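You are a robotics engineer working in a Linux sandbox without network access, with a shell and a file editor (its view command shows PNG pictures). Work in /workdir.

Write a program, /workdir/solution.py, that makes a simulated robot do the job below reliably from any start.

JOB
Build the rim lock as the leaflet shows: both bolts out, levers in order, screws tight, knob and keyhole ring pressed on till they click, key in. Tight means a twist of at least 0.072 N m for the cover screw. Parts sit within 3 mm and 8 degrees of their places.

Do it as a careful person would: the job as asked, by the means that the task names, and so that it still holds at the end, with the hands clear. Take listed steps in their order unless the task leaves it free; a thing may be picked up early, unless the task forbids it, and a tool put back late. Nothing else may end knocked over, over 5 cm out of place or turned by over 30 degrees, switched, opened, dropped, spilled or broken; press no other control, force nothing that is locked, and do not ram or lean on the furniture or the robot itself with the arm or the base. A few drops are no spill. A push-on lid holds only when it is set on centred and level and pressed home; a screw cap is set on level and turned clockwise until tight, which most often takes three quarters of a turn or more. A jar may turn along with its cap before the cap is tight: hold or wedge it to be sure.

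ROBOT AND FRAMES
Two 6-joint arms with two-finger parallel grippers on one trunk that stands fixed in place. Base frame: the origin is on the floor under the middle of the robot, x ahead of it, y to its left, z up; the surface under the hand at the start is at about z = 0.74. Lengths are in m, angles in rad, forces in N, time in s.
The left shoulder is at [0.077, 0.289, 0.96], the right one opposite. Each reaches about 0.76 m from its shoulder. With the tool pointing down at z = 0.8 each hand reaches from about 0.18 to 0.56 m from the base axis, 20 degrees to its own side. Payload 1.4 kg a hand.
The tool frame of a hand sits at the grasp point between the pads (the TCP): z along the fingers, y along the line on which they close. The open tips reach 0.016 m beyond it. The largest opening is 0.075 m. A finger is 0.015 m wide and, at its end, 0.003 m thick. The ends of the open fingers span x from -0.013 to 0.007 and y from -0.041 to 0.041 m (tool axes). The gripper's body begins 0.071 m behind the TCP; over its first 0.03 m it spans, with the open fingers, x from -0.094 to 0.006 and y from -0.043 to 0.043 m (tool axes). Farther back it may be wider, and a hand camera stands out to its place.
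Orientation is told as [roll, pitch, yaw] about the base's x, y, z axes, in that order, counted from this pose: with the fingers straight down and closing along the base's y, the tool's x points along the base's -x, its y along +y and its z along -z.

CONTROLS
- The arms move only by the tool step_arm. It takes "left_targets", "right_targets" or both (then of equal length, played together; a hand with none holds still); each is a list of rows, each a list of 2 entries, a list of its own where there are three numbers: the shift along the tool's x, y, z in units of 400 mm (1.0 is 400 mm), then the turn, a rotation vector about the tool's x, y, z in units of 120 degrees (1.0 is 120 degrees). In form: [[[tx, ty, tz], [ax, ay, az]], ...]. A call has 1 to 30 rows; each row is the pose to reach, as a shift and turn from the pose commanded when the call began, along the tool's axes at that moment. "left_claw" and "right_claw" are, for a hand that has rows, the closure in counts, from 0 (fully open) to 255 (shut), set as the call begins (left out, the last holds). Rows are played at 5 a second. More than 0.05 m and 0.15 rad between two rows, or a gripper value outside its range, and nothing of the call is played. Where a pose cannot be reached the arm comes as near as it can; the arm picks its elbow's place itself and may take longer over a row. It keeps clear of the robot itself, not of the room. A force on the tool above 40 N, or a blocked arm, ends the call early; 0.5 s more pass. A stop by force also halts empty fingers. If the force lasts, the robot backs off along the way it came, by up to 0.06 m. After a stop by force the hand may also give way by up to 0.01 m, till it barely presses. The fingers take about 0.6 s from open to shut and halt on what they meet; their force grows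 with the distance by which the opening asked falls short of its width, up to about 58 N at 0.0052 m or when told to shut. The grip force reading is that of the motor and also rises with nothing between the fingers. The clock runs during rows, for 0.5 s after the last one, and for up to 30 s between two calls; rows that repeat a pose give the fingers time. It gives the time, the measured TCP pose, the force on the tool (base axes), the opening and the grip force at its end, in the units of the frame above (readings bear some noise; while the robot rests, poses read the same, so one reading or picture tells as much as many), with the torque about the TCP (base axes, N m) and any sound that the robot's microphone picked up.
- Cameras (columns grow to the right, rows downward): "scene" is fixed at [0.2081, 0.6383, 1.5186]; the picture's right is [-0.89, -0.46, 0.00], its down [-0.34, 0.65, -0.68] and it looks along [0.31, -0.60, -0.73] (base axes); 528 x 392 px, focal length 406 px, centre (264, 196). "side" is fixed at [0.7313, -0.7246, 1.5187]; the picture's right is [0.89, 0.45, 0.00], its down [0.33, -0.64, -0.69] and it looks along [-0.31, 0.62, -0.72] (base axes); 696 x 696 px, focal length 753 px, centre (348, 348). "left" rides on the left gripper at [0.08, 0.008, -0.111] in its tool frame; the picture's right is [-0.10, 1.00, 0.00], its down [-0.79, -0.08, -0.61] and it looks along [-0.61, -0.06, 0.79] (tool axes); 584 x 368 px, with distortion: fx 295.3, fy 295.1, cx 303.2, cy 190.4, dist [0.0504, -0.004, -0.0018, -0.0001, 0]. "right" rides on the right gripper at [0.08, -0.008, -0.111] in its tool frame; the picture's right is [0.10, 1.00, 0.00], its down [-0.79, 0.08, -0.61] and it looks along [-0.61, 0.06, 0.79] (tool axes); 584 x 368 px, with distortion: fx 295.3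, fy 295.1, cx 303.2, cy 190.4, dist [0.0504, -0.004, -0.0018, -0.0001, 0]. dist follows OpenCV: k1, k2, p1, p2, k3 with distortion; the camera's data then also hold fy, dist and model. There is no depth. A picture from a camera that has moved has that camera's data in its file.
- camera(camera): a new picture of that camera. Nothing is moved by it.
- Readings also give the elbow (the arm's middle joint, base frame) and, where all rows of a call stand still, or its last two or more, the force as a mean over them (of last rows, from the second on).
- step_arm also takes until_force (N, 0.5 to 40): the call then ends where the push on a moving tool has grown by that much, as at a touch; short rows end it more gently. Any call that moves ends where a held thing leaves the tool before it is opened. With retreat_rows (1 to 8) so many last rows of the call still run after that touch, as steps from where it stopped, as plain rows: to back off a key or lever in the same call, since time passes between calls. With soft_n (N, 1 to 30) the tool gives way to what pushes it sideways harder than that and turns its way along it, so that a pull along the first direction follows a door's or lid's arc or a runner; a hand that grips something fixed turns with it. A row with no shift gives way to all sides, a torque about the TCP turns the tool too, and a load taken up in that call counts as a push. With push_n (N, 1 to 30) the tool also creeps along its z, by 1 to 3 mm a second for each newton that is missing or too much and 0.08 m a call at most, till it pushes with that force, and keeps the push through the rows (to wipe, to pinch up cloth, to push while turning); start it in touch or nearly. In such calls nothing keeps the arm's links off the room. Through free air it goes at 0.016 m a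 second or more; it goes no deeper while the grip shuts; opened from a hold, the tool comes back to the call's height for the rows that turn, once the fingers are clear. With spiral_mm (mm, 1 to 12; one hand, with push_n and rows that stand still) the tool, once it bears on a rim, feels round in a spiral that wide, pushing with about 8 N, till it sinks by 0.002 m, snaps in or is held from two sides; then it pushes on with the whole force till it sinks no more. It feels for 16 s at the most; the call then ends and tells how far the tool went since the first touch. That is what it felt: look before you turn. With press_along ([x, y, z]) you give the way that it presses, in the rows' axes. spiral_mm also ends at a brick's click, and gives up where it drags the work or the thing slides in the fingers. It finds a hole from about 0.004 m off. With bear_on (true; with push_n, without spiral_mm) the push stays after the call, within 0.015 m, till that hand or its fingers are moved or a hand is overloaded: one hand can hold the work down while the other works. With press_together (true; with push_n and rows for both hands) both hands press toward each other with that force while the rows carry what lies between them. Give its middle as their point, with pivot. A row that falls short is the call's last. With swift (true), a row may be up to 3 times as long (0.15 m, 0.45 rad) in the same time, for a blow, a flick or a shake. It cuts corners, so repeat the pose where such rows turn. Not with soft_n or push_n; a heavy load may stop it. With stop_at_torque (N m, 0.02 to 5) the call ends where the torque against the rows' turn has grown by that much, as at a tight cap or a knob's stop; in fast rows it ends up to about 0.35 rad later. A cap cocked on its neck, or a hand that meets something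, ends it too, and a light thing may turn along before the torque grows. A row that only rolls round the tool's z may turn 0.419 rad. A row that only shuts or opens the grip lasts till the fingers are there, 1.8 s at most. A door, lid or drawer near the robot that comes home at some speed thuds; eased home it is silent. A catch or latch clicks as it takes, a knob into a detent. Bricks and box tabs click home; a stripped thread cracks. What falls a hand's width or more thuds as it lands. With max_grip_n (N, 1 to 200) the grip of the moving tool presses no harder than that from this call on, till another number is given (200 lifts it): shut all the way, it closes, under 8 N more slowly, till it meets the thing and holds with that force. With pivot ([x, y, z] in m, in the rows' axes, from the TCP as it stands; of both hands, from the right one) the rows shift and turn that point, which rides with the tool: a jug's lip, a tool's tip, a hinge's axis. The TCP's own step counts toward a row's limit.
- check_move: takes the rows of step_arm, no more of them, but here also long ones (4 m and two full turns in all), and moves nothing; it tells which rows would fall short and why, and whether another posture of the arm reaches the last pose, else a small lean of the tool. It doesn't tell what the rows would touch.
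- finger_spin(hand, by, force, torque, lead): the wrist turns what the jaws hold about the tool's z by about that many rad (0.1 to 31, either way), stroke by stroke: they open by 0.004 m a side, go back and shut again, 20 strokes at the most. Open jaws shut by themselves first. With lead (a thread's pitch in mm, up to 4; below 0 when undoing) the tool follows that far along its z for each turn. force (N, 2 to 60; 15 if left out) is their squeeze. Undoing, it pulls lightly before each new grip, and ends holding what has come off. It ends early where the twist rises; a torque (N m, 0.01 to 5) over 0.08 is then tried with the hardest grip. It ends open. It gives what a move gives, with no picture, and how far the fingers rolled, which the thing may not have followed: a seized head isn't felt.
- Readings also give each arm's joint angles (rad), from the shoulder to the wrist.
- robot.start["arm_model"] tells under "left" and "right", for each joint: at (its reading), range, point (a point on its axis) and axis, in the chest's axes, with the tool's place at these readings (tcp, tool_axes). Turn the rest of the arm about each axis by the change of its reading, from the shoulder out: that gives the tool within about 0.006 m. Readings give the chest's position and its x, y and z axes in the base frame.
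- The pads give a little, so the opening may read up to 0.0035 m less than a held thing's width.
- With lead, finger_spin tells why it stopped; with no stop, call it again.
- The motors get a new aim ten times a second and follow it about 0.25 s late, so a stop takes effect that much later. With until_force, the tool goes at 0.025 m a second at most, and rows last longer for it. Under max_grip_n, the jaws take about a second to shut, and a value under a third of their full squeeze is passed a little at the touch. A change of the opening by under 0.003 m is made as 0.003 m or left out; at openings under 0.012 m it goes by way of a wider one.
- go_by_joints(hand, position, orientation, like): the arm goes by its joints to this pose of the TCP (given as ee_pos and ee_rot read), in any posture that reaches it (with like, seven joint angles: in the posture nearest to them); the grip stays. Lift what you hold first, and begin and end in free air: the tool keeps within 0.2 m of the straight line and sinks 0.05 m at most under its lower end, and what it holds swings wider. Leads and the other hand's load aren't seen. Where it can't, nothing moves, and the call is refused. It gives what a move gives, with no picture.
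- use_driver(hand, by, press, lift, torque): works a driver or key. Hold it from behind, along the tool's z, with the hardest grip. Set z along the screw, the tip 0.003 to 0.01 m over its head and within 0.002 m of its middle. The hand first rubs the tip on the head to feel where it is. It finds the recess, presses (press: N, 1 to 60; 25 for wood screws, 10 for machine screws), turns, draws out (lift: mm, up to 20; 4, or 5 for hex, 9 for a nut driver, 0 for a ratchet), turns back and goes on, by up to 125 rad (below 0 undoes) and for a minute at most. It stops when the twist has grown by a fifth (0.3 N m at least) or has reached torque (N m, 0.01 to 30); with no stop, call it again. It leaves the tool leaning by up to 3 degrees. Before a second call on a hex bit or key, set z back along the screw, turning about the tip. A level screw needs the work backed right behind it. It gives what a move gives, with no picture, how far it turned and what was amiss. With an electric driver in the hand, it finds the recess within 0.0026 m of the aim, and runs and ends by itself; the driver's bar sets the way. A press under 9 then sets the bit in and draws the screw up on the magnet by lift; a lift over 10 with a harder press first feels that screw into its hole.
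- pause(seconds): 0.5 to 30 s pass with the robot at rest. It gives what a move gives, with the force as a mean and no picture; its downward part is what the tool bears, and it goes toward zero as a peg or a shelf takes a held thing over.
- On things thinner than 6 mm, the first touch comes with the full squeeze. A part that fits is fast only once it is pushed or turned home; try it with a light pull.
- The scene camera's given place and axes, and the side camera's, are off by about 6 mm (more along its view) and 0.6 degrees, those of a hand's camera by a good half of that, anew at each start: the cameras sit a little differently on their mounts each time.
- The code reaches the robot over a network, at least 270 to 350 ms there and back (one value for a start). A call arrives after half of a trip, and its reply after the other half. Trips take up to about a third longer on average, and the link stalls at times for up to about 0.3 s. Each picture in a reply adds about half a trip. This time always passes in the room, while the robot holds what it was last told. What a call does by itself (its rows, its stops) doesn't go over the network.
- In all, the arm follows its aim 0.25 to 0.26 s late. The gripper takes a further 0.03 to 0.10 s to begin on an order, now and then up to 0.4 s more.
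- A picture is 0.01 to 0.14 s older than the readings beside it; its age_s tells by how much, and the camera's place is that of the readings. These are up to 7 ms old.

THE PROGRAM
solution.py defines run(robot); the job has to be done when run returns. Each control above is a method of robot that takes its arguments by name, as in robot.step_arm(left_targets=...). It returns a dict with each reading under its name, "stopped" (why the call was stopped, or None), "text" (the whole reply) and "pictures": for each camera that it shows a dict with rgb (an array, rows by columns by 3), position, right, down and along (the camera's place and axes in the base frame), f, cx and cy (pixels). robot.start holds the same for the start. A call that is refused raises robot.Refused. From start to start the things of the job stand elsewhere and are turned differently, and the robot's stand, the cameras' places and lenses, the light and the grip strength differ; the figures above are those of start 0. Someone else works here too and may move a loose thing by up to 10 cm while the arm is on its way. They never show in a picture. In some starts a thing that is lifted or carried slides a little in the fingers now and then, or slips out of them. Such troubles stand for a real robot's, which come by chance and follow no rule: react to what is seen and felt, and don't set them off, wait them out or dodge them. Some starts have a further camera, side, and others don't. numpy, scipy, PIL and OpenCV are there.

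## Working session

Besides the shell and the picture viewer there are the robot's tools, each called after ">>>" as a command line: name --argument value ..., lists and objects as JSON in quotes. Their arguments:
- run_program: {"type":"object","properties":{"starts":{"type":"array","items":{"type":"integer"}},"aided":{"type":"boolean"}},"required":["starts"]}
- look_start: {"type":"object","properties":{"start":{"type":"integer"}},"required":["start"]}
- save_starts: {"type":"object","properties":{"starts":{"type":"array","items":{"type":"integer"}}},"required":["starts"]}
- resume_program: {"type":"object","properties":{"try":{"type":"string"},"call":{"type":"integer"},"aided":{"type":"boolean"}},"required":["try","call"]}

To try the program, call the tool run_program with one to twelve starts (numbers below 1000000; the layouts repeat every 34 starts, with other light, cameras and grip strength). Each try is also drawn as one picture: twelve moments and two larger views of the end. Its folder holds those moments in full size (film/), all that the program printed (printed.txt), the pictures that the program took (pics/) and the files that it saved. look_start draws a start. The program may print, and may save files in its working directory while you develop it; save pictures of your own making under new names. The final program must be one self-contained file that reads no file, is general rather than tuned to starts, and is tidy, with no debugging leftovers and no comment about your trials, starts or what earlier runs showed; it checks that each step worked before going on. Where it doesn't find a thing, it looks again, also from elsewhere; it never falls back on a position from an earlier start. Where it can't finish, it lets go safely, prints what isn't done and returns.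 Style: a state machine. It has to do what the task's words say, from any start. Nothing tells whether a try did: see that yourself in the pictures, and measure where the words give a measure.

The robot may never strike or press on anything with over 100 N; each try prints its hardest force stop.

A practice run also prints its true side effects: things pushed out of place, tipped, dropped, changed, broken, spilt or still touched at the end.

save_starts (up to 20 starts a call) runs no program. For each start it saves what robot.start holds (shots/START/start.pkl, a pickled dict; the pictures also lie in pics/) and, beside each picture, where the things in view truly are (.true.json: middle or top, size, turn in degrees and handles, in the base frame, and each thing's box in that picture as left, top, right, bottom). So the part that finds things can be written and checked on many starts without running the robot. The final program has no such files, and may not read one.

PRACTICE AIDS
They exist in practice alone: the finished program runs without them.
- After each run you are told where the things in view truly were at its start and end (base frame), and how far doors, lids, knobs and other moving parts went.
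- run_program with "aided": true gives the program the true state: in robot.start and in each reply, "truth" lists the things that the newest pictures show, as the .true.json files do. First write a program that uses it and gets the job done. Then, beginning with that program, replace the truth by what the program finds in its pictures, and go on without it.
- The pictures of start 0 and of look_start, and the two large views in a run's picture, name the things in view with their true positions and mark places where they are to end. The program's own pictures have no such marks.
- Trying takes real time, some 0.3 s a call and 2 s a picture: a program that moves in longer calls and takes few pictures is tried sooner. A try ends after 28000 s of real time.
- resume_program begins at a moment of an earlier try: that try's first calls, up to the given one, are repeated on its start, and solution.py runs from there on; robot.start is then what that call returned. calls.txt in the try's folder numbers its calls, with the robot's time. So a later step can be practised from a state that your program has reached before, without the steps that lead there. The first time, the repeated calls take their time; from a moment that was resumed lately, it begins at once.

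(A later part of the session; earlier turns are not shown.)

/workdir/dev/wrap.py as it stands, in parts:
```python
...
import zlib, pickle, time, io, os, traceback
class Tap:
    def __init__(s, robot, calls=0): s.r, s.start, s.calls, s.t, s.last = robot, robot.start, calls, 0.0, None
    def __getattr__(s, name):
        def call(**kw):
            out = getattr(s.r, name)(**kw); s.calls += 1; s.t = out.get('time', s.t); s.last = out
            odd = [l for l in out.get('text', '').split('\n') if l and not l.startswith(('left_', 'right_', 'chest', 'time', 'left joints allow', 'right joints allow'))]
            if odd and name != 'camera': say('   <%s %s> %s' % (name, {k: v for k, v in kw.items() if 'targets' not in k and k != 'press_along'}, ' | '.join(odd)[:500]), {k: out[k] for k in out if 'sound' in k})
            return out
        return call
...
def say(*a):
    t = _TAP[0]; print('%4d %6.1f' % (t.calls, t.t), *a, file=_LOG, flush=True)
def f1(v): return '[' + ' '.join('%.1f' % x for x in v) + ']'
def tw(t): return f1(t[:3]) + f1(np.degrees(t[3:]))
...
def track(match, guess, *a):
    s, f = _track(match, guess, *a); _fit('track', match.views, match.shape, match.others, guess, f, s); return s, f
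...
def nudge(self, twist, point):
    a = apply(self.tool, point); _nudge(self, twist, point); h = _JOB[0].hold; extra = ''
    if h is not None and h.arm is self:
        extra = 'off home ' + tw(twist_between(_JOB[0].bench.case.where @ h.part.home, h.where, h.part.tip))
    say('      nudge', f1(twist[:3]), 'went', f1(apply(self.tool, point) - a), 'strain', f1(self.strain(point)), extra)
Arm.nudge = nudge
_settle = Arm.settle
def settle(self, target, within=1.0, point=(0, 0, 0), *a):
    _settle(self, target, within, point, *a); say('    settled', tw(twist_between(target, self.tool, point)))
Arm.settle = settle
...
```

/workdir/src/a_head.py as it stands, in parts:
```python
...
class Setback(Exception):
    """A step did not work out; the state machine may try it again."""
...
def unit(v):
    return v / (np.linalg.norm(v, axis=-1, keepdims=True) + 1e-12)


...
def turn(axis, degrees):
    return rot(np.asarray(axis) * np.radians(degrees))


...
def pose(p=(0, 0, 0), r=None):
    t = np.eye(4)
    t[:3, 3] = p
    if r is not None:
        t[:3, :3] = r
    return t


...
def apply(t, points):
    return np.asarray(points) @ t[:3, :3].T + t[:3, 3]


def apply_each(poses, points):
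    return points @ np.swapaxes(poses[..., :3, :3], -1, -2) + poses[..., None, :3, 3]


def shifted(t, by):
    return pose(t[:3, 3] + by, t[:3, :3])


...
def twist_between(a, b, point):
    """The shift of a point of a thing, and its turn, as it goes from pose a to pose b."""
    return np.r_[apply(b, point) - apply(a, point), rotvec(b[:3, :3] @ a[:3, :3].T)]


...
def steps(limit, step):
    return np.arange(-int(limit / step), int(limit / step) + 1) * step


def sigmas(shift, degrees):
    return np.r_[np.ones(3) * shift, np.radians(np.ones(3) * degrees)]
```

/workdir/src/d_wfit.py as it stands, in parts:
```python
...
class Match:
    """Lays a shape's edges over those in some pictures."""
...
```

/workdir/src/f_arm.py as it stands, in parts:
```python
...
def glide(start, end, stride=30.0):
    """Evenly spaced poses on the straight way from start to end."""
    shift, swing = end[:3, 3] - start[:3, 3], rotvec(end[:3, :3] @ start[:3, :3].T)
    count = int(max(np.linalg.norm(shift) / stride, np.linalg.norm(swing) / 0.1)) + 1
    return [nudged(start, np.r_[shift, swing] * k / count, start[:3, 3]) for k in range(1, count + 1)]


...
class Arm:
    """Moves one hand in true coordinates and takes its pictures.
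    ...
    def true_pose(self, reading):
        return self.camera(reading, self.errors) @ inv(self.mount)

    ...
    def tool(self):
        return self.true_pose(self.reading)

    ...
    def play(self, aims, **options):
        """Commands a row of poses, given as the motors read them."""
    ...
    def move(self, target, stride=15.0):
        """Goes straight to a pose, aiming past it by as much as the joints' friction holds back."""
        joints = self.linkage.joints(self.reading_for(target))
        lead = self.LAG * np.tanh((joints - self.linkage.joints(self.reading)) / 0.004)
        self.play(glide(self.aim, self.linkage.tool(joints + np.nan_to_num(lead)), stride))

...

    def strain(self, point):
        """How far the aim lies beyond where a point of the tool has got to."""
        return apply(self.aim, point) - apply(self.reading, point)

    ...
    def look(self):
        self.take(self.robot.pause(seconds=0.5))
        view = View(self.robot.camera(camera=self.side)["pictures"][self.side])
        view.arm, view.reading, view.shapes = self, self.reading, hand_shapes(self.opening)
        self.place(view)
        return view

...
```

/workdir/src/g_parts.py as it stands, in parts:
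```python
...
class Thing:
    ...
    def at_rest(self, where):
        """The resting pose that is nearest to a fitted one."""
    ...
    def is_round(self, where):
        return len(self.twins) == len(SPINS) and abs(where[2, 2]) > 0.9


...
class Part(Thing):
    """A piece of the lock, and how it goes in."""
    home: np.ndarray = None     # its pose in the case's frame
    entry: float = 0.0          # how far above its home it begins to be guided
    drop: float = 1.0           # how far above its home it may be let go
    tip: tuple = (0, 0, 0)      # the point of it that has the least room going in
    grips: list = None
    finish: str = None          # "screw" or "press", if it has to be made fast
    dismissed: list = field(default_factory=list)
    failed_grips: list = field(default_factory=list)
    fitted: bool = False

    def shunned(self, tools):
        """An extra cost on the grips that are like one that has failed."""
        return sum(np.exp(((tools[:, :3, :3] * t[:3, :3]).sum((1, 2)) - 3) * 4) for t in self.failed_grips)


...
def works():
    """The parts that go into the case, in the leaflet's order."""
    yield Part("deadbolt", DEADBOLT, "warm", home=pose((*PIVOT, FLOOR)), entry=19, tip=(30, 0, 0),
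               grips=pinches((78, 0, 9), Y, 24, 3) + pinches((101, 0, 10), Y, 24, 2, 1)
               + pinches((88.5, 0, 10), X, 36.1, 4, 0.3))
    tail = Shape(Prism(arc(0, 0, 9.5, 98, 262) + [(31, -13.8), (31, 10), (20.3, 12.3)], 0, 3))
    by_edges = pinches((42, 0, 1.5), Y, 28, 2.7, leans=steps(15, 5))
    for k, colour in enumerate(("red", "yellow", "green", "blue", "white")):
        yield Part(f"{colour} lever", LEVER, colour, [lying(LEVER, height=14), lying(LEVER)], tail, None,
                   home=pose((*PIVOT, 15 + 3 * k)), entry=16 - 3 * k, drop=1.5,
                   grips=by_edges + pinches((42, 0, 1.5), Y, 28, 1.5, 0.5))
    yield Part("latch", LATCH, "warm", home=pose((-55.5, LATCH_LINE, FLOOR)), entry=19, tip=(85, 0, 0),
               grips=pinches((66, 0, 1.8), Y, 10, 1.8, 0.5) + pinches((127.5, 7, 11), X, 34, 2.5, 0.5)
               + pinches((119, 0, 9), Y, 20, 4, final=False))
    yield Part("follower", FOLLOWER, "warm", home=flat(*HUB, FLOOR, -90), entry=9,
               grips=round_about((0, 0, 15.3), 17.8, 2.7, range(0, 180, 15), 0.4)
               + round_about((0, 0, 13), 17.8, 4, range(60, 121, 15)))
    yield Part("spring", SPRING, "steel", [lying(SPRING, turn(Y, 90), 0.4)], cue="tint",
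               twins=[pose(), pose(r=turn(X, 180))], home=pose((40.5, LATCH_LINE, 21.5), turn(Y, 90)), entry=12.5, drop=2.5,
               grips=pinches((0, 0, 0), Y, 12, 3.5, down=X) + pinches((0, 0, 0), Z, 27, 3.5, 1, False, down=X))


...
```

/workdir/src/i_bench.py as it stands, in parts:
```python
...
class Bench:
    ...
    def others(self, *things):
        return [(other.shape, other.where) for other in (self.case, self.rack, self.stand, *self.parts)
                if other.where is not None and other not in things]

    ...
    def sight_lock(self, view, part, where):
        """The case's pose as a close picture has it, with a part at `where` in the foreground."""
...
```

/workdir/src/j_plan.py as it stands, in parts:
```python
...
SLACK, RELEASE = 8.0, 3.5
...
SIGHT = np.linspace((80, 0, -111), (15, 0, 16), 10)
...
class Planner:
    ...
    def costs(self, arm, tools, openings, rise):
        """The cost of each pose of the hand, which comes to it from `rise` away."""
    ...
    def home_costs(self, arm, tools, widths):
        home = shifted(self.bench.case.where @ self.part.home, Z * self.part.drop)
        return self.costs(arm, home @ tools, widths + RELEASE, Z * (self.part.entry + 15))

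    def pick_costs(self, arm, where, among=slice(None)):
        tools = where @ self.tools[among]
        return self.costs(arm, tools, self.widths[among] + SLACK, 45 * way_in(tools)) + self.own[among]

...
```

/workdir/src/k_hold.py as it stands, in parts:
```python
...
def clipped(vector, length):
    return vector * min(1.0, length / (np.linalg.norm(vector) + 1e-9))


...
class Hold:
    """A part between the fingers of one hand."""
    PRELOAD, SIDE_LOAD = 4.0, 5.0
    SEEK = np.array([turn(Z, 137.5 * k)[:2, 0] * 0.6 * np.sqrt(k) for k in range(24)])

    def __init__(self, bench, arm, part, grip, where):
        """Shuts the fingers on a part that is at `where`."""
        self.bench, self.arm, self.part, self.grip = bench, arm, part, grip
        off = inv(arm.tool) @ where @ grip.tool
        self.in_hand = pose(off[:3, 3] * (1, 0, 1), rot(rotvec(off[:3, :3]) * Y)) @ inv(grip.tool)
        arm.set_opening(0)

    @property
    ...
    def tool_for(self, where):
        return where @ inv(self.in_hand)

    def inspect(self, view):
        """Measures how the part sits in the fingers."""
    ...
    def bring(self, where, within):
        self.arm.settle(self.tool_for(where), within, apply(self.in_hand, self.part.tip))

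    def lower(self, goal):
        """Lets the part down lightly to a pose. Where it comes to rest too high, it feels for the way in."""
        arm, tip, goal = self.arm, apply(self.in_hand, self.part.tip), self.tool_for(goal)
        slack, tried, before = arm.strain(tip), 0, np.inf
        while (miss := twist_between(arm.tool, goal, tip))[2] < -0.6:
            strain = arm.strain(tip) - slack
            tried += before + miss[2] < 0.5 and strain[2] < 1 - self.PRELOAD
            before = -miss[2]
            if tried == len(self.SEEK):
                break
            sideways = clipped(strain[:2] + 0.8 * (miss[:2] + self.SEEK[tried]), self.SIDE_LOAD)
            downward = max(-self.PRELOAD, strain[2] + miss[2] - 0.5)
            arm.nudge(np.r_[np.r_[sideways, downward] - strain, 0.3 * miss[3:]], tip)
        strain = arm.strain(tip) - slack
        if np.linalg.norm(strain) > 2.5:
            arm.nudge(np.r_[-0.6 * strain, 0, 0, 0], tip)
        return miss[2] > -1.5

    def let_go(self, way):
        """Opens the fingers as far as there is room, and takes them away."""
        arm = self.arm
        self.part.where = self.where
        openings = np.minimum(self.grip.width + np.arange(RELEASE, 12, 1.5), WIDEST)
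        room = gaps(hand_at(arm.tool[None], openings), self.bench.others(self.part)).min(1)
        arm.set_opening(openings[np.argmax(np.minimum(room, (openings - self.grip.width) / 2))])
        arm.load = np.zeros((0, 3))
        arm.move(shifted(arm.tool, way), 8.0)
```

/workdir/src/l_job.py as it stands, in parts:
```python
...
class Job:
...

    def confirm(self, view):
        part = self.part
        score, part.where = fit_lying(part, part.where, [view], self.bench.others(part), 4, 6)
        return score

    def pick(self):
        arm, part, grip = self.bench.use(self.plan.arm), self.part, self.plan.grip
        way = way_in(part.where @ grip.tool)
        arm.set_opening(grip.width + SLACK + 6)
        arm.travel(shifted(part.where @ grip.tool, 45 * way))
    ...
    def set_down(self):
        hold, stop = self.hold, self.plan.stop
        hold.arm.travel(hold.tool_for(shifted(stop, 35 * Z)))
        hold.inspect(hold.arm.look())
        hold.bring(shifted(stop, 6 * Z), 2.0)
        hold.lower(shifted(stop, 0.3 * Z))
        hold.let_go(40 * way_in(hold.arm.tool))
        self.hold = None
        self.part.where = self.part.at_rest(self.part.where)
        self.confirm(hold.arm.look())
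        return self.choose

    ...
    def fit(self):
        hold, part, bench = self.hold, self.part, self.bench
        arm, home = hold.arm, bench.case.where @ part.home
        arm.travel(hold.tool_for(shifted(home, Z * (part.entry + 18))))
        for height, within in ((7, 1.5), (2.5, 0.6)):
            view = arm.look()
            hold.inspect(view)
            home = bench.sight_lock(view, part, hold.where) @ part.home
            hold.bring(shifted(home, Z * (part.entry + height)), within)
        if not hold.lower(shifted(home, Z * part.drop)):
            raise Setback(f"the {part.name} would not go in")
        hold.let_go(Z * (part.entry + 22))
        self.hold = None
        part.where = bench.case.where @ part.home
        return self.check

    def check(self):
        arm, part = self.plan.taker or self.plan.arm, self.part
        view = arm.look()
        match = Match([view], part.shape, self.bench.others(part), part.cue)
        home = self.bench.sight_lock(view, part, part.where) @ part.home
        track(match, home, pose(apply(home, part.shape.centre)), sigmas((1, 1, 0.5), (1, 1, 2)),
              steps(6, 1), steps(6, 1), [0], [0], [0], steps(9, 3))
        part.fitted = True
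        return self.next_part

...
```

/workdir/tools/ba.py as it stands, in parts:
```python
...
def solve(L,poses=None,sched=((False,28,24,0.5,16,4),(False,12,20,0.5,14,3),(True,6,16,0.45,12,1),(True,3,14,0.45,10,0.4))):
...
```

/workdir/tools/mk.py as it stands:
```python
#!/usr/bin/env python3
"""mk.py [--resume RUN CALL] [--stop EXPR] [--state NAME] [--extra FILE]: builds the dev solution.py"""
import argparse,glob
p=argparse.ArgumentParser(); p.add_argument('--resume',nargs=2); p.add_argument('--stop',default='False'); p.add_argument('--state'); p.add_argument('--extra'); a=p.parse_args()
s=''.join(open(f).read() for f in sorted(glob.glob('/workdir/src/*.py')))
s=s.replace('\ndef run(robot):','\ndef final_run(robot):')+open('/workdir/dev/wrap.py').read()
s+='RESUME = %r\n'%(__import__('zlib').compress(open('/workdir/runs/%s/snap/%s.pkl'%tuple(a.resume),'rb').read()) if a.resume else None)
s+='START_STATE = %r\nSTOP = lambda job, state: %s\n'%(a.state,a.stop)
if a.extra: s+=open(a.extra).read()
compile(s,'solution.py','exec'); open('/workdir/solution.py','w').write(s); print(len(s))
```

View /tmp/a.png

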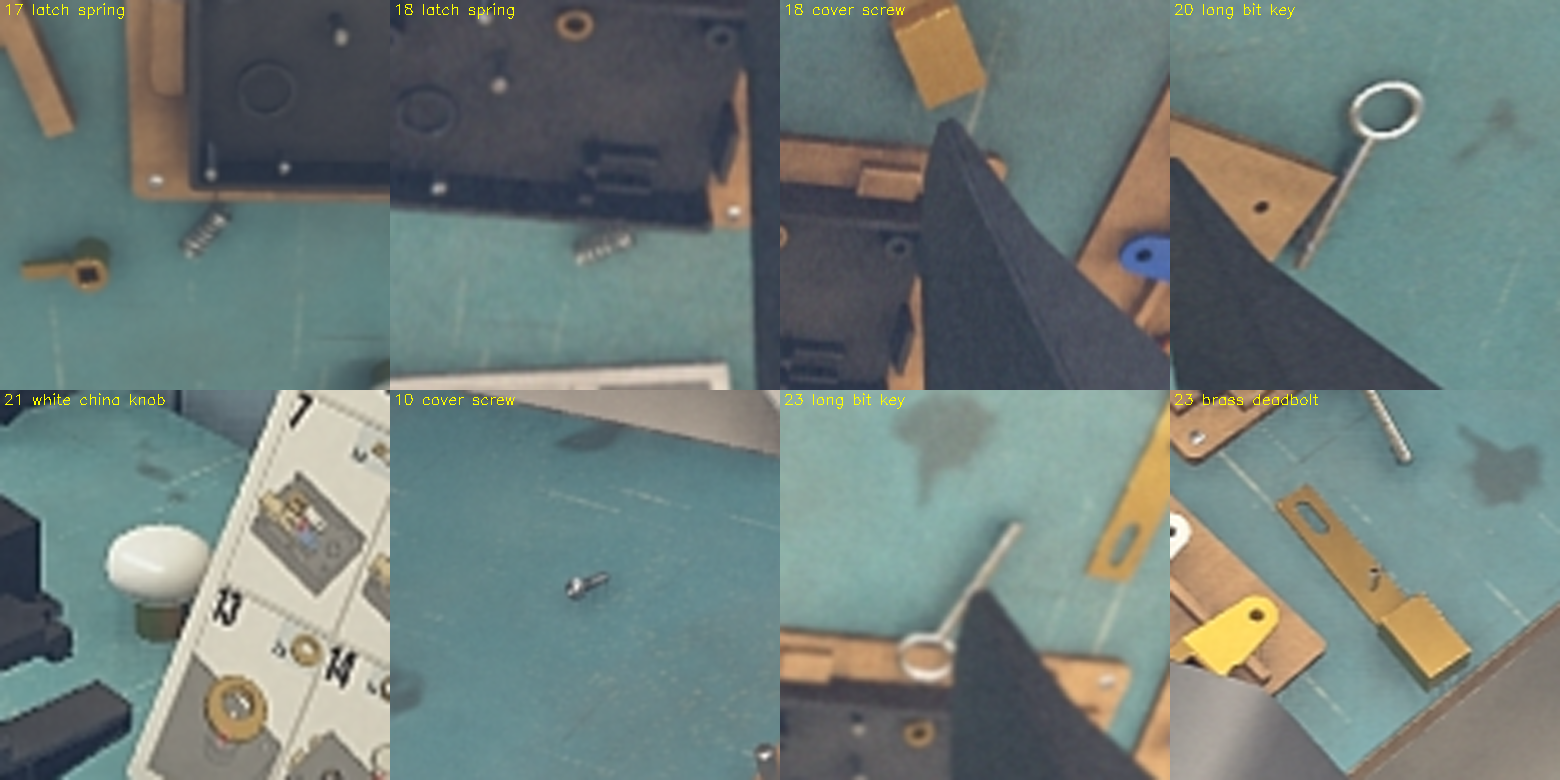

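```bash
cd /workdir; python3 - <<'E'
s=open('src/k_hold.py').read()
a=s.index('    def lower(self, goal)'); b=s.index('    def let_go')
s=s[:a]+'''    def offset(self, goal):
        return apply(self.where, self.part.tip) - apply(goal, self.part.tip)

    def sink(self, goal, slack):
        """Lets the part down by stages, with a light load, and tells whether it got down to the goal."""
        arm, tip = self.arm, apply(self.in_hand, self.part.tip)
        height, before = self.offset(goal)[2], np.inf
        while height > 0.3 and before - height > 1.2:
            arm.play(glide(arm.aim, shifted(arm.aim, arm.plumb() * (slack - arm.strain(tip)[2] - min(height + 2, self.PRELOAD))), 3.0))
            height, before = self.offset(goal)[2], height
        return height < 1.3

    def feel_in(self, goal, taps=16):
        """Sinks the part to the goal. Where it lands on a rim, it taps about for the way in."""
        arm, tip = self.arm, apply(self.in_hand, self.part.tip)
        slack, belief = arm.strain(tip)[2], self.BELIEF.copy()
        seated = self.sink(goal, slack)
        for _ in range(taps):
            if seated:
                break
            landed = self.offset(goal)
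            belief *= 1 - 0.8 * np.exp(-((self.SPOTS - landed[:2]) ** 2).sum(-1) / 0.6)
            spot = self.SPOTS.reshape(-1, 2)[ndimage.gaussian_filter(belief, 1.5).argmax()]
            arm.hop(np.r_[clipped(spot - landed[:2], 2.5), 0], self.PRELOAD + 4)
            seated = self.offset(goal)[2] < max(landed[2] - 1.5, 1.3) and self.sink(goal, slack)
        return seated

'''+s[b:]
s=s.replace('''    PRELOAD, SIDE_LOAD = 4.0, 5.0
    SEEK = np.array([turn(Z, 137.5 * k)[:2, 0] * 0.6 * np.sqrt(k) for k in range(24)])
''','''    PRELOAD = 5.0
    SPOTS = np.dstack(np.meshgrid(steps(4, 0.25), steps(4, 0.25)))
    BELIEF = 1 / (1 + (SPOTS ** 2).sum(-1) / 3) ** 2
''')
open('src/k_hold.py','w').write(s)
s=open('src/f_arm.py').read()
s=s.replace('''    def strain(self''','''    def plumb(self):
        """The true upward direction as the motors read it here."""
        return np.linalg.solve((np.array([self.true_pose(shifted(self.reading, axis))[:3, 3] for axis in (X, Y, Z)])
                                - self.tool[:3, 3]).T, Z)

    def hop(self, shift, height):
        """Rises, and comes down a little aside. It always swings in the same way, which makes the friction repeat."""
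        up, landing = self.plumb(), shifted(self.aim, shift)
        aside = turn(Z, np.degrees(self.swing) + 60) @ X * 4
        self.play([shifted(self.aim, up * height), shifted(landing, up * height + aside),
                   *glide(shifted(landing, up * (height + 2)), landing, 3.0)])

    def strain(self''')
open('src/f_arm.py','w').write(s)
s=open('src/j_plan.py').read()
s=s.replace('''        return self.costs(arm, home @ tools, widths + RELEASE, Z * (self.part.entry + 15))''','''        steepness = unit(apply_each(home @ tools, SIGHT[:1])[:, 0] - apply(home, self.part.tip))[:, 2]
        return self.costs(arm, home @ tools, widths + RELEASE, Z * (self.part.entry + 15)) + 2 * (1 - steepness)''')
open('src/j_plan.py','w').write(s)
s=open('src/l_job.py').read()
a=s.index('    def confirm'); b=s.index('    def pick')
s=s[:a]+'''    def confirm(self, view):
        part = self.part
        match = Match([view], part.shape, self.bench.others(part), part.cue)
        yaws = [0] if part.is_round(part.where) else steps(9, 3)
        score, part.where = track(match, part.at_rest(part.where), pose(part.middle), sigmas((1.5, 1.5, 0.5), (0.3, 0.3, 3)),
                                  steps(7, 1), steps(7, 1), [0], [0], [0], yaws)
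        return score

'''+s[b:]
s=s.replace('''        hold.lower(shifted(stop, 0.3 * Z))
''','''        hold.sink(stop, hold.arm.strain(apply(hold.in_hand, self.part.tip))[2])
''')
a=s.index('        for height, within in'); b=s.index('        hold.let_go(Z')
s=s[:a]+'''        for _ in range(3):
            view = arm.look()
            hold.inspect(view)
            home = bench.sight_lock(view, part, hold.where) @ part.home
            hold.bring(shifted(home, Z * (part.entry + 5)), 1.5)
            arm.hop(Z * 0, 4)
            view = arm.look()
            hold.inspect(view)
            home = bench.sight_lock(view, part, hold.where) @ part.home
            arm.hop(Z * (part.entry + 3) - hold.offset(home), 4)
            if hold.feel_in(shifted(home, Z * part.drop)):
                break
            arm.move(hold.tool_for(shifted(home, Z * (part.entry + 12))), 8.0)
        else:
            raise Setback(f"the {part.name} would not go in")
        if part.finish:
            return self.fasten
'''+s[b:]
s=s.replace('''    def check(self):''','''    def fasten(self):
        return None

    def check(self):''')
open('src/l_job.py','w').write(s)
s=open('src/g_parts.py').read()
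s=s.replace('drop: float = 1.0 ','drop: float = 0.0 ').replace('entry=16 - 3 * k, drop=1.5,','entry=16 - 3 * k, drop=0.3,').replace('entry=12.5, drop=2.5,','entry=12.5, drop=1.5,')
open('src/g_parts.py','w').write(s)
s=open('dev/wrap.py').read()
s=s.replace('''_settle = Arm.settle''','''_hop = Arm.hop
def hop(self, shift, height):
    _hop(self, shift, height); h = _JOB[0].hold; g = getattr(h, 'goal', None)
    say('      hop', f1(shift), 'at', f1(h.offset(g)) if g is not None else '')
Arm.hop = hop
_sink, _feel = Hold.sink, Hold.feel_in
def sink(self, goal, *a):
    c, o = _TAP[0].calls, self.offset(goal); r = _sink(self, goal, *a); say('     sink from', f1(o), 'to', f1(self.offset(goal)), 'in', _TAP[0].calls - c, r); return r
def feel_in(self, goal, *a):
    self.goal = goal; c = _TAP[0].calls; r = _feel(self, goal, *a); say('    FEEL', self.part.name, r, 'calls', _TAP[0].calls - c, tw(twist_between(goal, self.where, self.part.tip))); self.goal = None; return r
Hold.sink, Hold.feel_in = sink, feel_in
_settle = Arm.settle''')
s=s.replace("    say('      nudge'","    if VERBOSE: say('      nudge'").replace("class Tap:","VERBOSE = False\nclass Tap:")
s=s.replace("""    _settle(self, target, within, point, *a); say('    settled',""","""    c = _TAP[0].calls; _settle(self, target, within, point, *a); say('    settled in', _TAP[0].calls - c,""")
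open('dev/wrap.py','w').write(s)
E
tools/mk.py
```

```text
97118
```

>>> run_program --starts '[0,7,16,19]'

```text
start 0: the program ran to its end; ended at 338 s after 148 calls; force stops 0; side effects: none; picture: runs/016_start0/film.png
truly, at the start (base frame, m): brass deadbolt middle [0.624, -0.116, 0.749], turned -144.0 degrees; red lock lever middle [0.497, 0.041, 0.755], turned -92.0 degrees; yellow lock lever middle [0.324, 0.048, 0.755], turned -92.0 degrees; green lock lever middle [0.555, 0.039, 0.755], turned -92.0 degrees; blue lock lever middle [0.44, 0.043, 0.755], turned -92.0 degrees; white lock lever middle [0.382, 0.046, 0.755], turned -92.0 degrees; bevelled brass bolt middle [0.292, -0.218, 0.748], turned -72.0 degrees; latch spring middle [0.378, -0.342, 0.746], turned 1.0 degrees; brass follower middle [0.33, -0.427, 0.749], turned -38.0 degrees; black lock cover middle [0.51, -0.391, 0.761], turned -26.0 degrees; square spindle middle [0.667, 0.173, 0.771], turned -72.0 degrees; brass knob rose middle [0.629, 0.359, 0.744], turned -6.0 degrees; long bit key middle [0.508, 0.262, 0.743], turned -180.0 degrees; cover screw middle [0.283, 0.326, 0.744], turned 142.0 degrees; cover screw middle [0.345, -0.135, 0.743], turned 165.0 degrees; white china knob middle [0.519, 0.356, 0.764], turned -110.0 degrees
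truly, at the end (base frame, m): brass deadbolt middle [0.452, -0.123, 0.761], turned -90.0 degrees; red lock lever middle [0.453, -0.142, 0.766], turned -90.0 degrees; yellow lock lever middle [0.324, 0.048, 0.755], turned -92.0 degrees; green lock lever middle [0.555, 0.039, 0.755], turned -92.0 degrees; blue lock lever middle [0.44, 0.043, 0.755], turned -92.0 degrees; white lock lever middle [0.382, 0.046, 0.755], turned -92.0 degrees; bevelled brass bolt middle [0.292, -0.218, 0.748], turned -72.0 degrees; latch spring middle [0.378, -0.342, 0.746], turned 1.0 degrees; brass follower middle [0.33, -0.427, 0.749], turned -38.0 degrees; black lock cover middle [0.51, -0.391, 0.761], turned -26.0 degrees; square spindle middle [0.667, 0.173, 0.771], turned -72.0 degrees; brass knob rose middle [0.629, 0.359, 0.744], turned -6.0 degrees; long bit key middle [0.508, 0.262, 0.743], turned -180.0 degrees; cover screw middle [0.283, 0.326, 0.744], turned 142.0 degrees; cover screw middle [0.345, -0.135, 0.743], turned 165.0 degrees; white china knob middle [0.519, 0.356, 0.764], turned -110.0 degrees
EXC fit red lever Setback('stopped in row 21 (right hand): the held thing left the tool; the commanded pose is now the measured one')
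calls 148 sim 338 real 461 fitted 1

start 7: the program ran to its end; ended at 389 s after 172 calls; force stops 0; side effects: rim lever red is still touched; picture: runs/016_start7/film.png
truly, at the start (base frame, m): brass deadbolt middle [0.34, 0.164, 0.749], turned -101.0 degrees; red lock lever middle [0.503, 0.04, 0.755], turned -90.0 degrees; yellow lock lever middle [0.329, 0.04, 0.755], turned -90.0 degrees; green lock lever middle [0.561, 0.04, 0.755], turned -90.0 degrees; blue lock lever middle [0.445, 0.04, 0.755], turned -90.0 degrees; white lock lever middle [0.387, 0.04, 0.755], turned -90.0 degrees; bevelled brass bolt middle [0.315, -0.451, 0.748], turned 90.0 degrees; latch spring middle [0.323, -0.095, 0.746], turned -167.0 degrees; brass follower middle [0.238, -0.209, 0.749], turned 137.0 degrees; black lock cover middle [0.527, -0.388, 0.761], turned 35.0 degrees; square spindle middle [0.488, 0.219, 0.771], turned -87.0 degrees; brass knob rose middle [0.622, 0.203, 0.744], turned 168.0 degrees; long bit key middle [0.553, -0.103, 0.743], turned -178.0 degrees; cover screw middle [0.245, 0.097, 0.743], turned 166.0 degrees; cover screw middle [0.241, 0.183, 0.743], turned -164.0 degrees; white china knob middle [0.411, 0.306, 0.764], turned 7.0 degrees
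truly, at the end (base frame, m): brass deadbolt middle [0.403, -0.12, 0.761], turned -90.0 degrees; red lock lever middle [0.468, 0.015, 0.795], turned -89.0 degrees; yellow lock lever middle [0.329, 0.04, 0.755], turned -90.0 degrees; green lock lever middle [0.561, 0.04, 0.755], turned -90.0 degrees; blue lock lever middle [0.445, 0.04, 0.755], turned -90.0 degrees; white lock lever middle [0.387, 0.04, 0.755], turned -90.0 degrees; bevelled brass bolt middle [0.315, -0.451, 0.748], turned 90.0 degrees; latch spring middle [0.323, -0.095, 0.746], turned -167.0 degrees; brass follower middle [0.238, -0.209, 0.749], turned 137.0 degrees; black lock cover middle [0.527, -0.388, 0.761], turned 35.0 degrees; square spindle middle [0.488, 0.219, 0.771], turned -87.0 degrees; brass knob rose middle [0.622, 0.203, 0.744], turned 168.0 degrees; long bit key middle [0.553, -0.103, 0.743], turned -178.0 degrees; cover screw middle [0.245, 0.097, 0.743], turned 166.0 degrees; cover screw middle [0.241, 0.183, 0.743], turned -164.0 degrees; white china knob middle [0.411, 0.306, 0.764], turned 7.0 degrees
EXC fit red lever Setback('the right hand fell short of a pose')
calls 172 sim 389 real 516 fitted 1

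start 16: the program ran to its end; ended at 287 s after 110 calls; force stops 0; side effects: none; picture: runs/016_start16/film.png
truly, at the start (base frame, m): brass deadbolt middle [0.571, -0.005, 0.749], turned -74.0 degrees; red lock lever middle [0.52, 0.174, 0.755], turned -91.0 degrees; yellow lock lever middle [0.346, 0.176, 0.755], turned -91.0 degrees; green lock lever middle [0.578, 0.173, 0.755], turned -91.0 degrees; blue lock lever middle [0.462, 0.175, 0.755], turned -91.0 degrees; white lock lever middle [0.404, 0.175, 0.755], turned -91.0 degrees; bevelled brass bolt middle [0.278, 0.05, 0.748], turned 100.0 degrees; latch spring middle [0.526, 0.096, 0.746], turned 106.0 degrees; brass follower middle [0.281, -0.082, 0.749], turned 10.0 degrees; black lock cover middle [0.417, -0.271, 0.747], turned -176.0 degrees; square spindle middle [0.415, 0.358, 0.771], turned -93.0 degrees; brass knob rose middle [0.585, 0.46, 0.744], turned -157.0 degrees; long bit key middle [0.521, 0.315, 0.743], turned -7.0 degrees; cover screw middle [0.573, 0.406, 0.744], turned 139.0 degrees; cover screw middle [0.282, 0.253, 0.744], turned 36.0 degrees; white china knob middle [0.251, 0.413, 0.764], turned -26.0 degrees
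truly, at the end (base frame, m): brass deadbolt middle [0.413, 0.039, 0.764], turned -82.0 degrees; red lock lever middle [0.52, 0.174, 0.755], turned -91.0 degrees; yellow lock lever middle [0.346, 0.176, 0.755], turned -91.0 degrees; green lock lever middle [0.578, 0.173, 0.755], turned -91.0 degrees; blue lock lever middle [0.462, 0.175, 0.755], turned -91.0 degrees; white lock lever middle [0.404, 0.175, 0.755], turned -91.0 degrees; bevelled brass bolt middle [0.278, 0.05, 0.748], turned 100.0 degrees; latch spring middle [0.526, 0.096, 0.746], turned 106.0 degrees; brass follower middle [0.281, -0.082, 0.749], turned 10.0 degrees; black lock cover middle [0.417, -0.271, 0.747], turned -176.0 degrees; brass knob rose middle [0.585, 0.46, 0.744], turned -157.0 degrees; long bit key middle [0.521, 0.315, 0.743], turned -7.0 degrees; cover screw middle [0.573, 0.406, 0.744], turned 139.0 degrees; cover screw middle [0.282, 0.253, 0.744], turned 36.0 degrees; white china knob middle [0.251, 0.413, 0.764], turned -26.0 degrees; brass keyhole ring middle [0.402, -0.166, 0.744], turned 82.0 degrees
EXC fit deadbolt Setback('stopped in row 26 (left hand): the held thing left the tool; the commanded pose is now the measured one')
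calls 110 sim 287 real 392 fitted 0

start 19: the program ran to its end; ended at 731 s after 404 calls; force stops 0; side effects: none; picture: runs/016_start19/film.png
truly, at the start (base frame, m): brass deadbolt middle [0.256, -0.072, 0.749], turned -103.0 degrees; red lock lever middle [0.503, -0.01, 0.755], turned -90.0 degrees; yellow lock lever middle [0.329, -0.01, 0.755], turned -90.0 degrees; green lock lever middle [0.561, -0.01, 0.755], turned -90.0 degrees; blue lock lever middle [0.445, -0.01, 0.755], turned -90.0 degrees; white lock lever middle [0.387, -0.01, 0.755], turned -90.0 degrees; bevelled brass bolt middle [0.282, -0.308, 0.748], turned 62.0 degrees; latch spring middle [0.506, -0.315, 0.746], turned -176.0 degrees; brass follower middle [0.418, -0.314, 0.75], turned -8.0 degrees; black lock cover middle [0.531, -0.458, 0.761], turned -100.0 degrees; square spindle middle [0.519, 0.116, 0.771], turned -110.0 degrees; brass knob rose middle [0.537, -0.197, 0.744], turned -6.0 degrees; long bit key middle [0.413, 0.337, 0.743], turned -133.0 degrees; cover screw middle [0.586, -0.117, 0.744], turned 99.0 degrees; cover screw middle [0.45, 0.132, 0.744], turned -146.0 degrees; white china knob middle [0.637, 0.118, 0.764], turned 24.0 degrees
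truly, at the end (base frame, m): brass deadbolt middle [0.403, -0.17, 0.761], turned -90.0 degrees; red lock lever middle [0.402, -0.191, 0.756], turned -88.0 degrees; yellow lock lever middle [0.403, -0.191, 0.759], turned -90.0 degrees; green lock lever middle [0.404, -0.19, 0.762], turned -90.0 degrees; blue lock lever middle [0.403, -0.191, 0.765], turned -90.0 degrees; white lock lever middle [0.404, -0.191, 0.768], turned -90.0 degrees; bevelled brass bolt middle [0.453, -0.183, 0.76], turned -90.0 degrees; latch spring middle [0.506, -0.315, 0.746], turned -176.0 degrees; brass follower middle [0.444, -0.244, 0.761], turned -90.0 degrees; black lock cover middle [0.531, -0.458, 0.761], turned -100.0 degrees; square spindle middle [0.519, 0.116, 0.771], turned -110.0 degrees; brass knob rose middle [0.537, -0.197, 0.744], turned -6.0 degrees; long bit key middle [0.413, 0.337, 0.743], turned -133.0 degrees; cover screw middle [0.586, -0.117, 0.744], turned 99.0 degrees; white china knob middle [0.637, 0.118, 0.764], turned 24.0 degrees; brass keyhole ring middle [0.384, -0.448, 0.744], turned -79.0 degrees
EXC choose spring Setback('no hand can bring the spring home from where it lies')
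calls 404 sim 730 real 1025 fitted 8
```

```bash
cd /workdir; for n in 0 16; do echo "--- $n"; grep -v "^  File\|^    [a-z~^]\|^     *[~^]" runs/016_start$n/log.txt | tail -16 | cut -c1-200; done; echo "--- 7"; grep -v "^  File\|^    [a-z~^]\|^     *[~^]" runs/016_start7/log.txt | tail -22 | cut -c1-220; echo; grep -h "FEEL\|sink" runs/016_start{0,19}/log.txt | cut -c1-120
```

```text
--- 0
 130  307.2 == pick red lever (real 423 s, cpu 100 s)
 131  309.6     opening right 42.0 -> 42.2 tool went [0.1 0.0 0.1]
 134  315.8    track v[7] LEVER score 0.68 moved [-0.4 -0.2 -0.6][0.1 0.1 -0.2]
 135  318.4     opening right 36.0 -> 36.1 tool went [-0.3 -0.2 -3.4]
 137  320.8     settled in 2 [-0.3 0.3 -0.1][0.0 0.1 0.2]
 139  322.1    track v[8] LEVER score 0.68 moved [-0.6 0.6 -0.4][0.1 0.1 0.1]
 141  324.7     settled in 2 [-0.2 0.7 0.1][0.0 0.0 0.0]
 142  326.5     opening right 0.0 -> 26.6 tool went [0.7 0.6 0.4]
 144  327.8    track v[9] LEVER score 0.67 moved [-0.3 0.2 -0.3][-0.1 0.4 -0.3]
 147  331.9    track v[10] LEVER score 0.66 moved [0.0 0.1 -0.0][0.1 0.3 -0.0]
 147  331.9 == fit red lever (real 452 s, cpu 100 s)
 148  337.8    <step_arm {}> stopped in row 21 (right hand): the held thing left the tool; the commanded pose is now the measured one {}
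 148  337.8 Traceback (most recent call last):
                 *self.linkage.tool(down[::-1])])
<run_path>.Setback: stopped in row 21 (right hand): the held thing left the tool; the commanded pose is now the measured one

--- 16
  87  208.6 == pick deadbolt (real 318 s, cpu 99 s)
  90  253.0     opening left 50.1 -> 50.0 tool went [-0.8 0.0 -0.4]
  93  260.3    track v[0] DEADBOLT score 0.61 moved [1.1 0.3 -1.2][0.2 -0.1 -0.0]
  94  262.7     opening left 44.1 -> 44.0 tool went [-0.4 0.3 0.9]
  96  265.2     settled in 2 [1.1 0.5 0.6][-0.1 -0.2 0.2]
  98  266.5    track v[1] DEADBOLT score 0.66 moved [0.3 0.4 -1.8][0.1 -0.2 -0.0]
 103  272.4     settled in 5 [0.3 0.1 -0.8][0.1 0.2 0.1]
 104  274.2     opening left 0.0 -> 35.6 tool went [-0.1 -0.2 0.1]
 106  275.6    track v[2] DEADBOLT score 0.70 moved [-0.2 -0.4 -0.8][0.2 -0.3 -0.4]
 109  279.7    track v[3] DEADBOLT score 0.71 moved [0.3 -0.0 -0.2][-0.1 0.0 -0.1]
 109  279.7 == fit deadbolt (real 383 s, cpu 99 s)
 110  286.6    <step_arm {}> stopped in row 26 (left hand): the held thing left the tool; the commanded pose is now the measured one {}
 110  286.6 Traceback (most recent call last):
                 *self.linkage.tool(down[::-1])])
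<run_path>.Setback: stopped in row 26 (left hand): the held thing left the tool; the commanded pose is now the measured one

--- 7
 153  354.2 == check deadbolt (real 477 s, cpu 98 s)
 155  355.6    track v[8] CASE score 0.42 moved [-0.3 -2.7 -0.8][-0.2 0.0 -0.3]
 155  355.6    track v[8] DEADBOLT score 0.60 moved [0.1 -0.9 0.2][-0.2 -1.2 -0.0]
 155  355.6 == next_part deadbolt (real 479 s, cpu 98 s)
 155  355.6 == choose red lever (real 479 s, cpu 98 s)
 155  355.6    plan right cost 1.8 width 28 at [483.9 44.9 755.4] tilt 23° direct
 155  355.6 == pick red lever (real 479 s, cpu 98 s)
 157  364.7     opening right 42.0 -> 42.1 tool went [0.7 -0.5 0.6]
 160  372.6    track v[9] LEVER score 0.64 moved [2.5 0.8 0.6][0.4 0.0 -0.2]
 161  375.0     opening right 36.0 -> 36.1 tool went [1.6 1.6 3.3]
 162  376.4     settled in 1 [-0.0 0.1 -1.2][-0.1 -0.1 -0.0]
 164  377.7    track v[10] LEVER score 0.67 moved [-1.7 2.1 -0.3][0.5 0.3 0.2]
 165  379.5     settled in 1 [-0.7 -0.2 -0.0][-0.2 -0.1 -0.1]
 166  381.3     opening right 0.0 -> 26.7 tool went [0.2 1.1 0.4]
 168  382.6    track v[11] LEVER score 0.65 moved [0.2 -1.2 -0.4][-0.1 0.1 1.2]
 171  386.8    track v[12] LEVER score 0.65 moved [-0.0 -0.1 0.1][-0.0 0.3 -0.1]
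 171  386.8 == fit red lever (real 514 s, cpu 99 s)
 172  388.7    <step_arm {}> right hand out of reach, approached as far as the arm can: row 2 (row 2: the arm can't take that pose from this posture; short by 0.021 m and 0.0 rad) {}
 172  388.7 Traceback (most recent call last):
                 *self.linkage.tool(down[::-1])])
<run_path>.Setback: the right hand fell short of a pose


 115  282.9      sink from [0.5 0.5 23.5] to [1.2 1.9 18.2] in 3 False
 126  302.1      sink from [-0.9 -2.2 14.9] to [-1.0 -2.0 -0.9] in 4 True
 126  302.1     FEEL deadbolt True calls 14 [-1.0 -2.0 -0.9][0.3 -0.2 -0.0]
 120  291.6      sink from [-0.2 -0.1 22.3] to [0.8 -0.4 0.2] in 6 True
 120  291.6     FEEL deadbolt True calls 6 [0.8 -0.4 0.2][0.3 -0.4 -0.0]
 161  351.8      sink from [-0.1 0.3 18.1] to [0.1 0.4 0.1] in 5 True
 161  351.8     FEEL red lever True calls 5 [0.1 0.4 0.1][-0.4 0.3 -0.1]
 192  396.6      sink from [-0.3 0.9 16.3] to [-0.2 0.4 -0.0] in 4 True
 192  396.6     FEEL yellow lever True calls 4 [-0.2 0.4 -0.0][-0.0 0.3 0.1]
 236  463.9      sink from [0.8 -0.1 13.1] to [0.4 0.1 0.7] in 4 True
 236  463.9     FEEL green lever True calls 4 [0.4 0.1 0.7][-0.3 -0.0 -0.3]
 268  516.7      sink from [-1.0 0.2 9.3] to [-0.5 0.2 -1.2] in 3 True
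 268  516.7     FEEL blue lever True calls 3 [-0.5 0.2 -1.2][-0.2 0.2 0.2]
 297  559.8      sink from [1.1 1.2 7.7] to [0.6 0.9 -1.0] in 2 True
 297  559.8     FEEL white lever True calls 2 [0.6 0.9 -1.0][0.1 0.1 0.3]
 336  618.6      sink from [-0.7 1.8 22.5] to [0.2 1.5 0.6] in 8 True
 336  618.6     FEEL latch True calls 8 [0.2 1.5 0.6][-0.1 0.2 0.2]
 372  678.0      sink from [-0.5 0.9 11.6] to [0.2 1.2 2.9] in 4 False
 388  710.3     FEEL follower False calls 20 [2.2 0.9 3.1][0.1 0.3 -0.1]
 400  725.0      sink from [-1.7 -0.3 11.0] to [0.0 0.1 0.1] in 4 True
 400  725.0     FEEL follower True calls 4 [0.0 0.1 0.1][0.1 -0.5 0.4]
```

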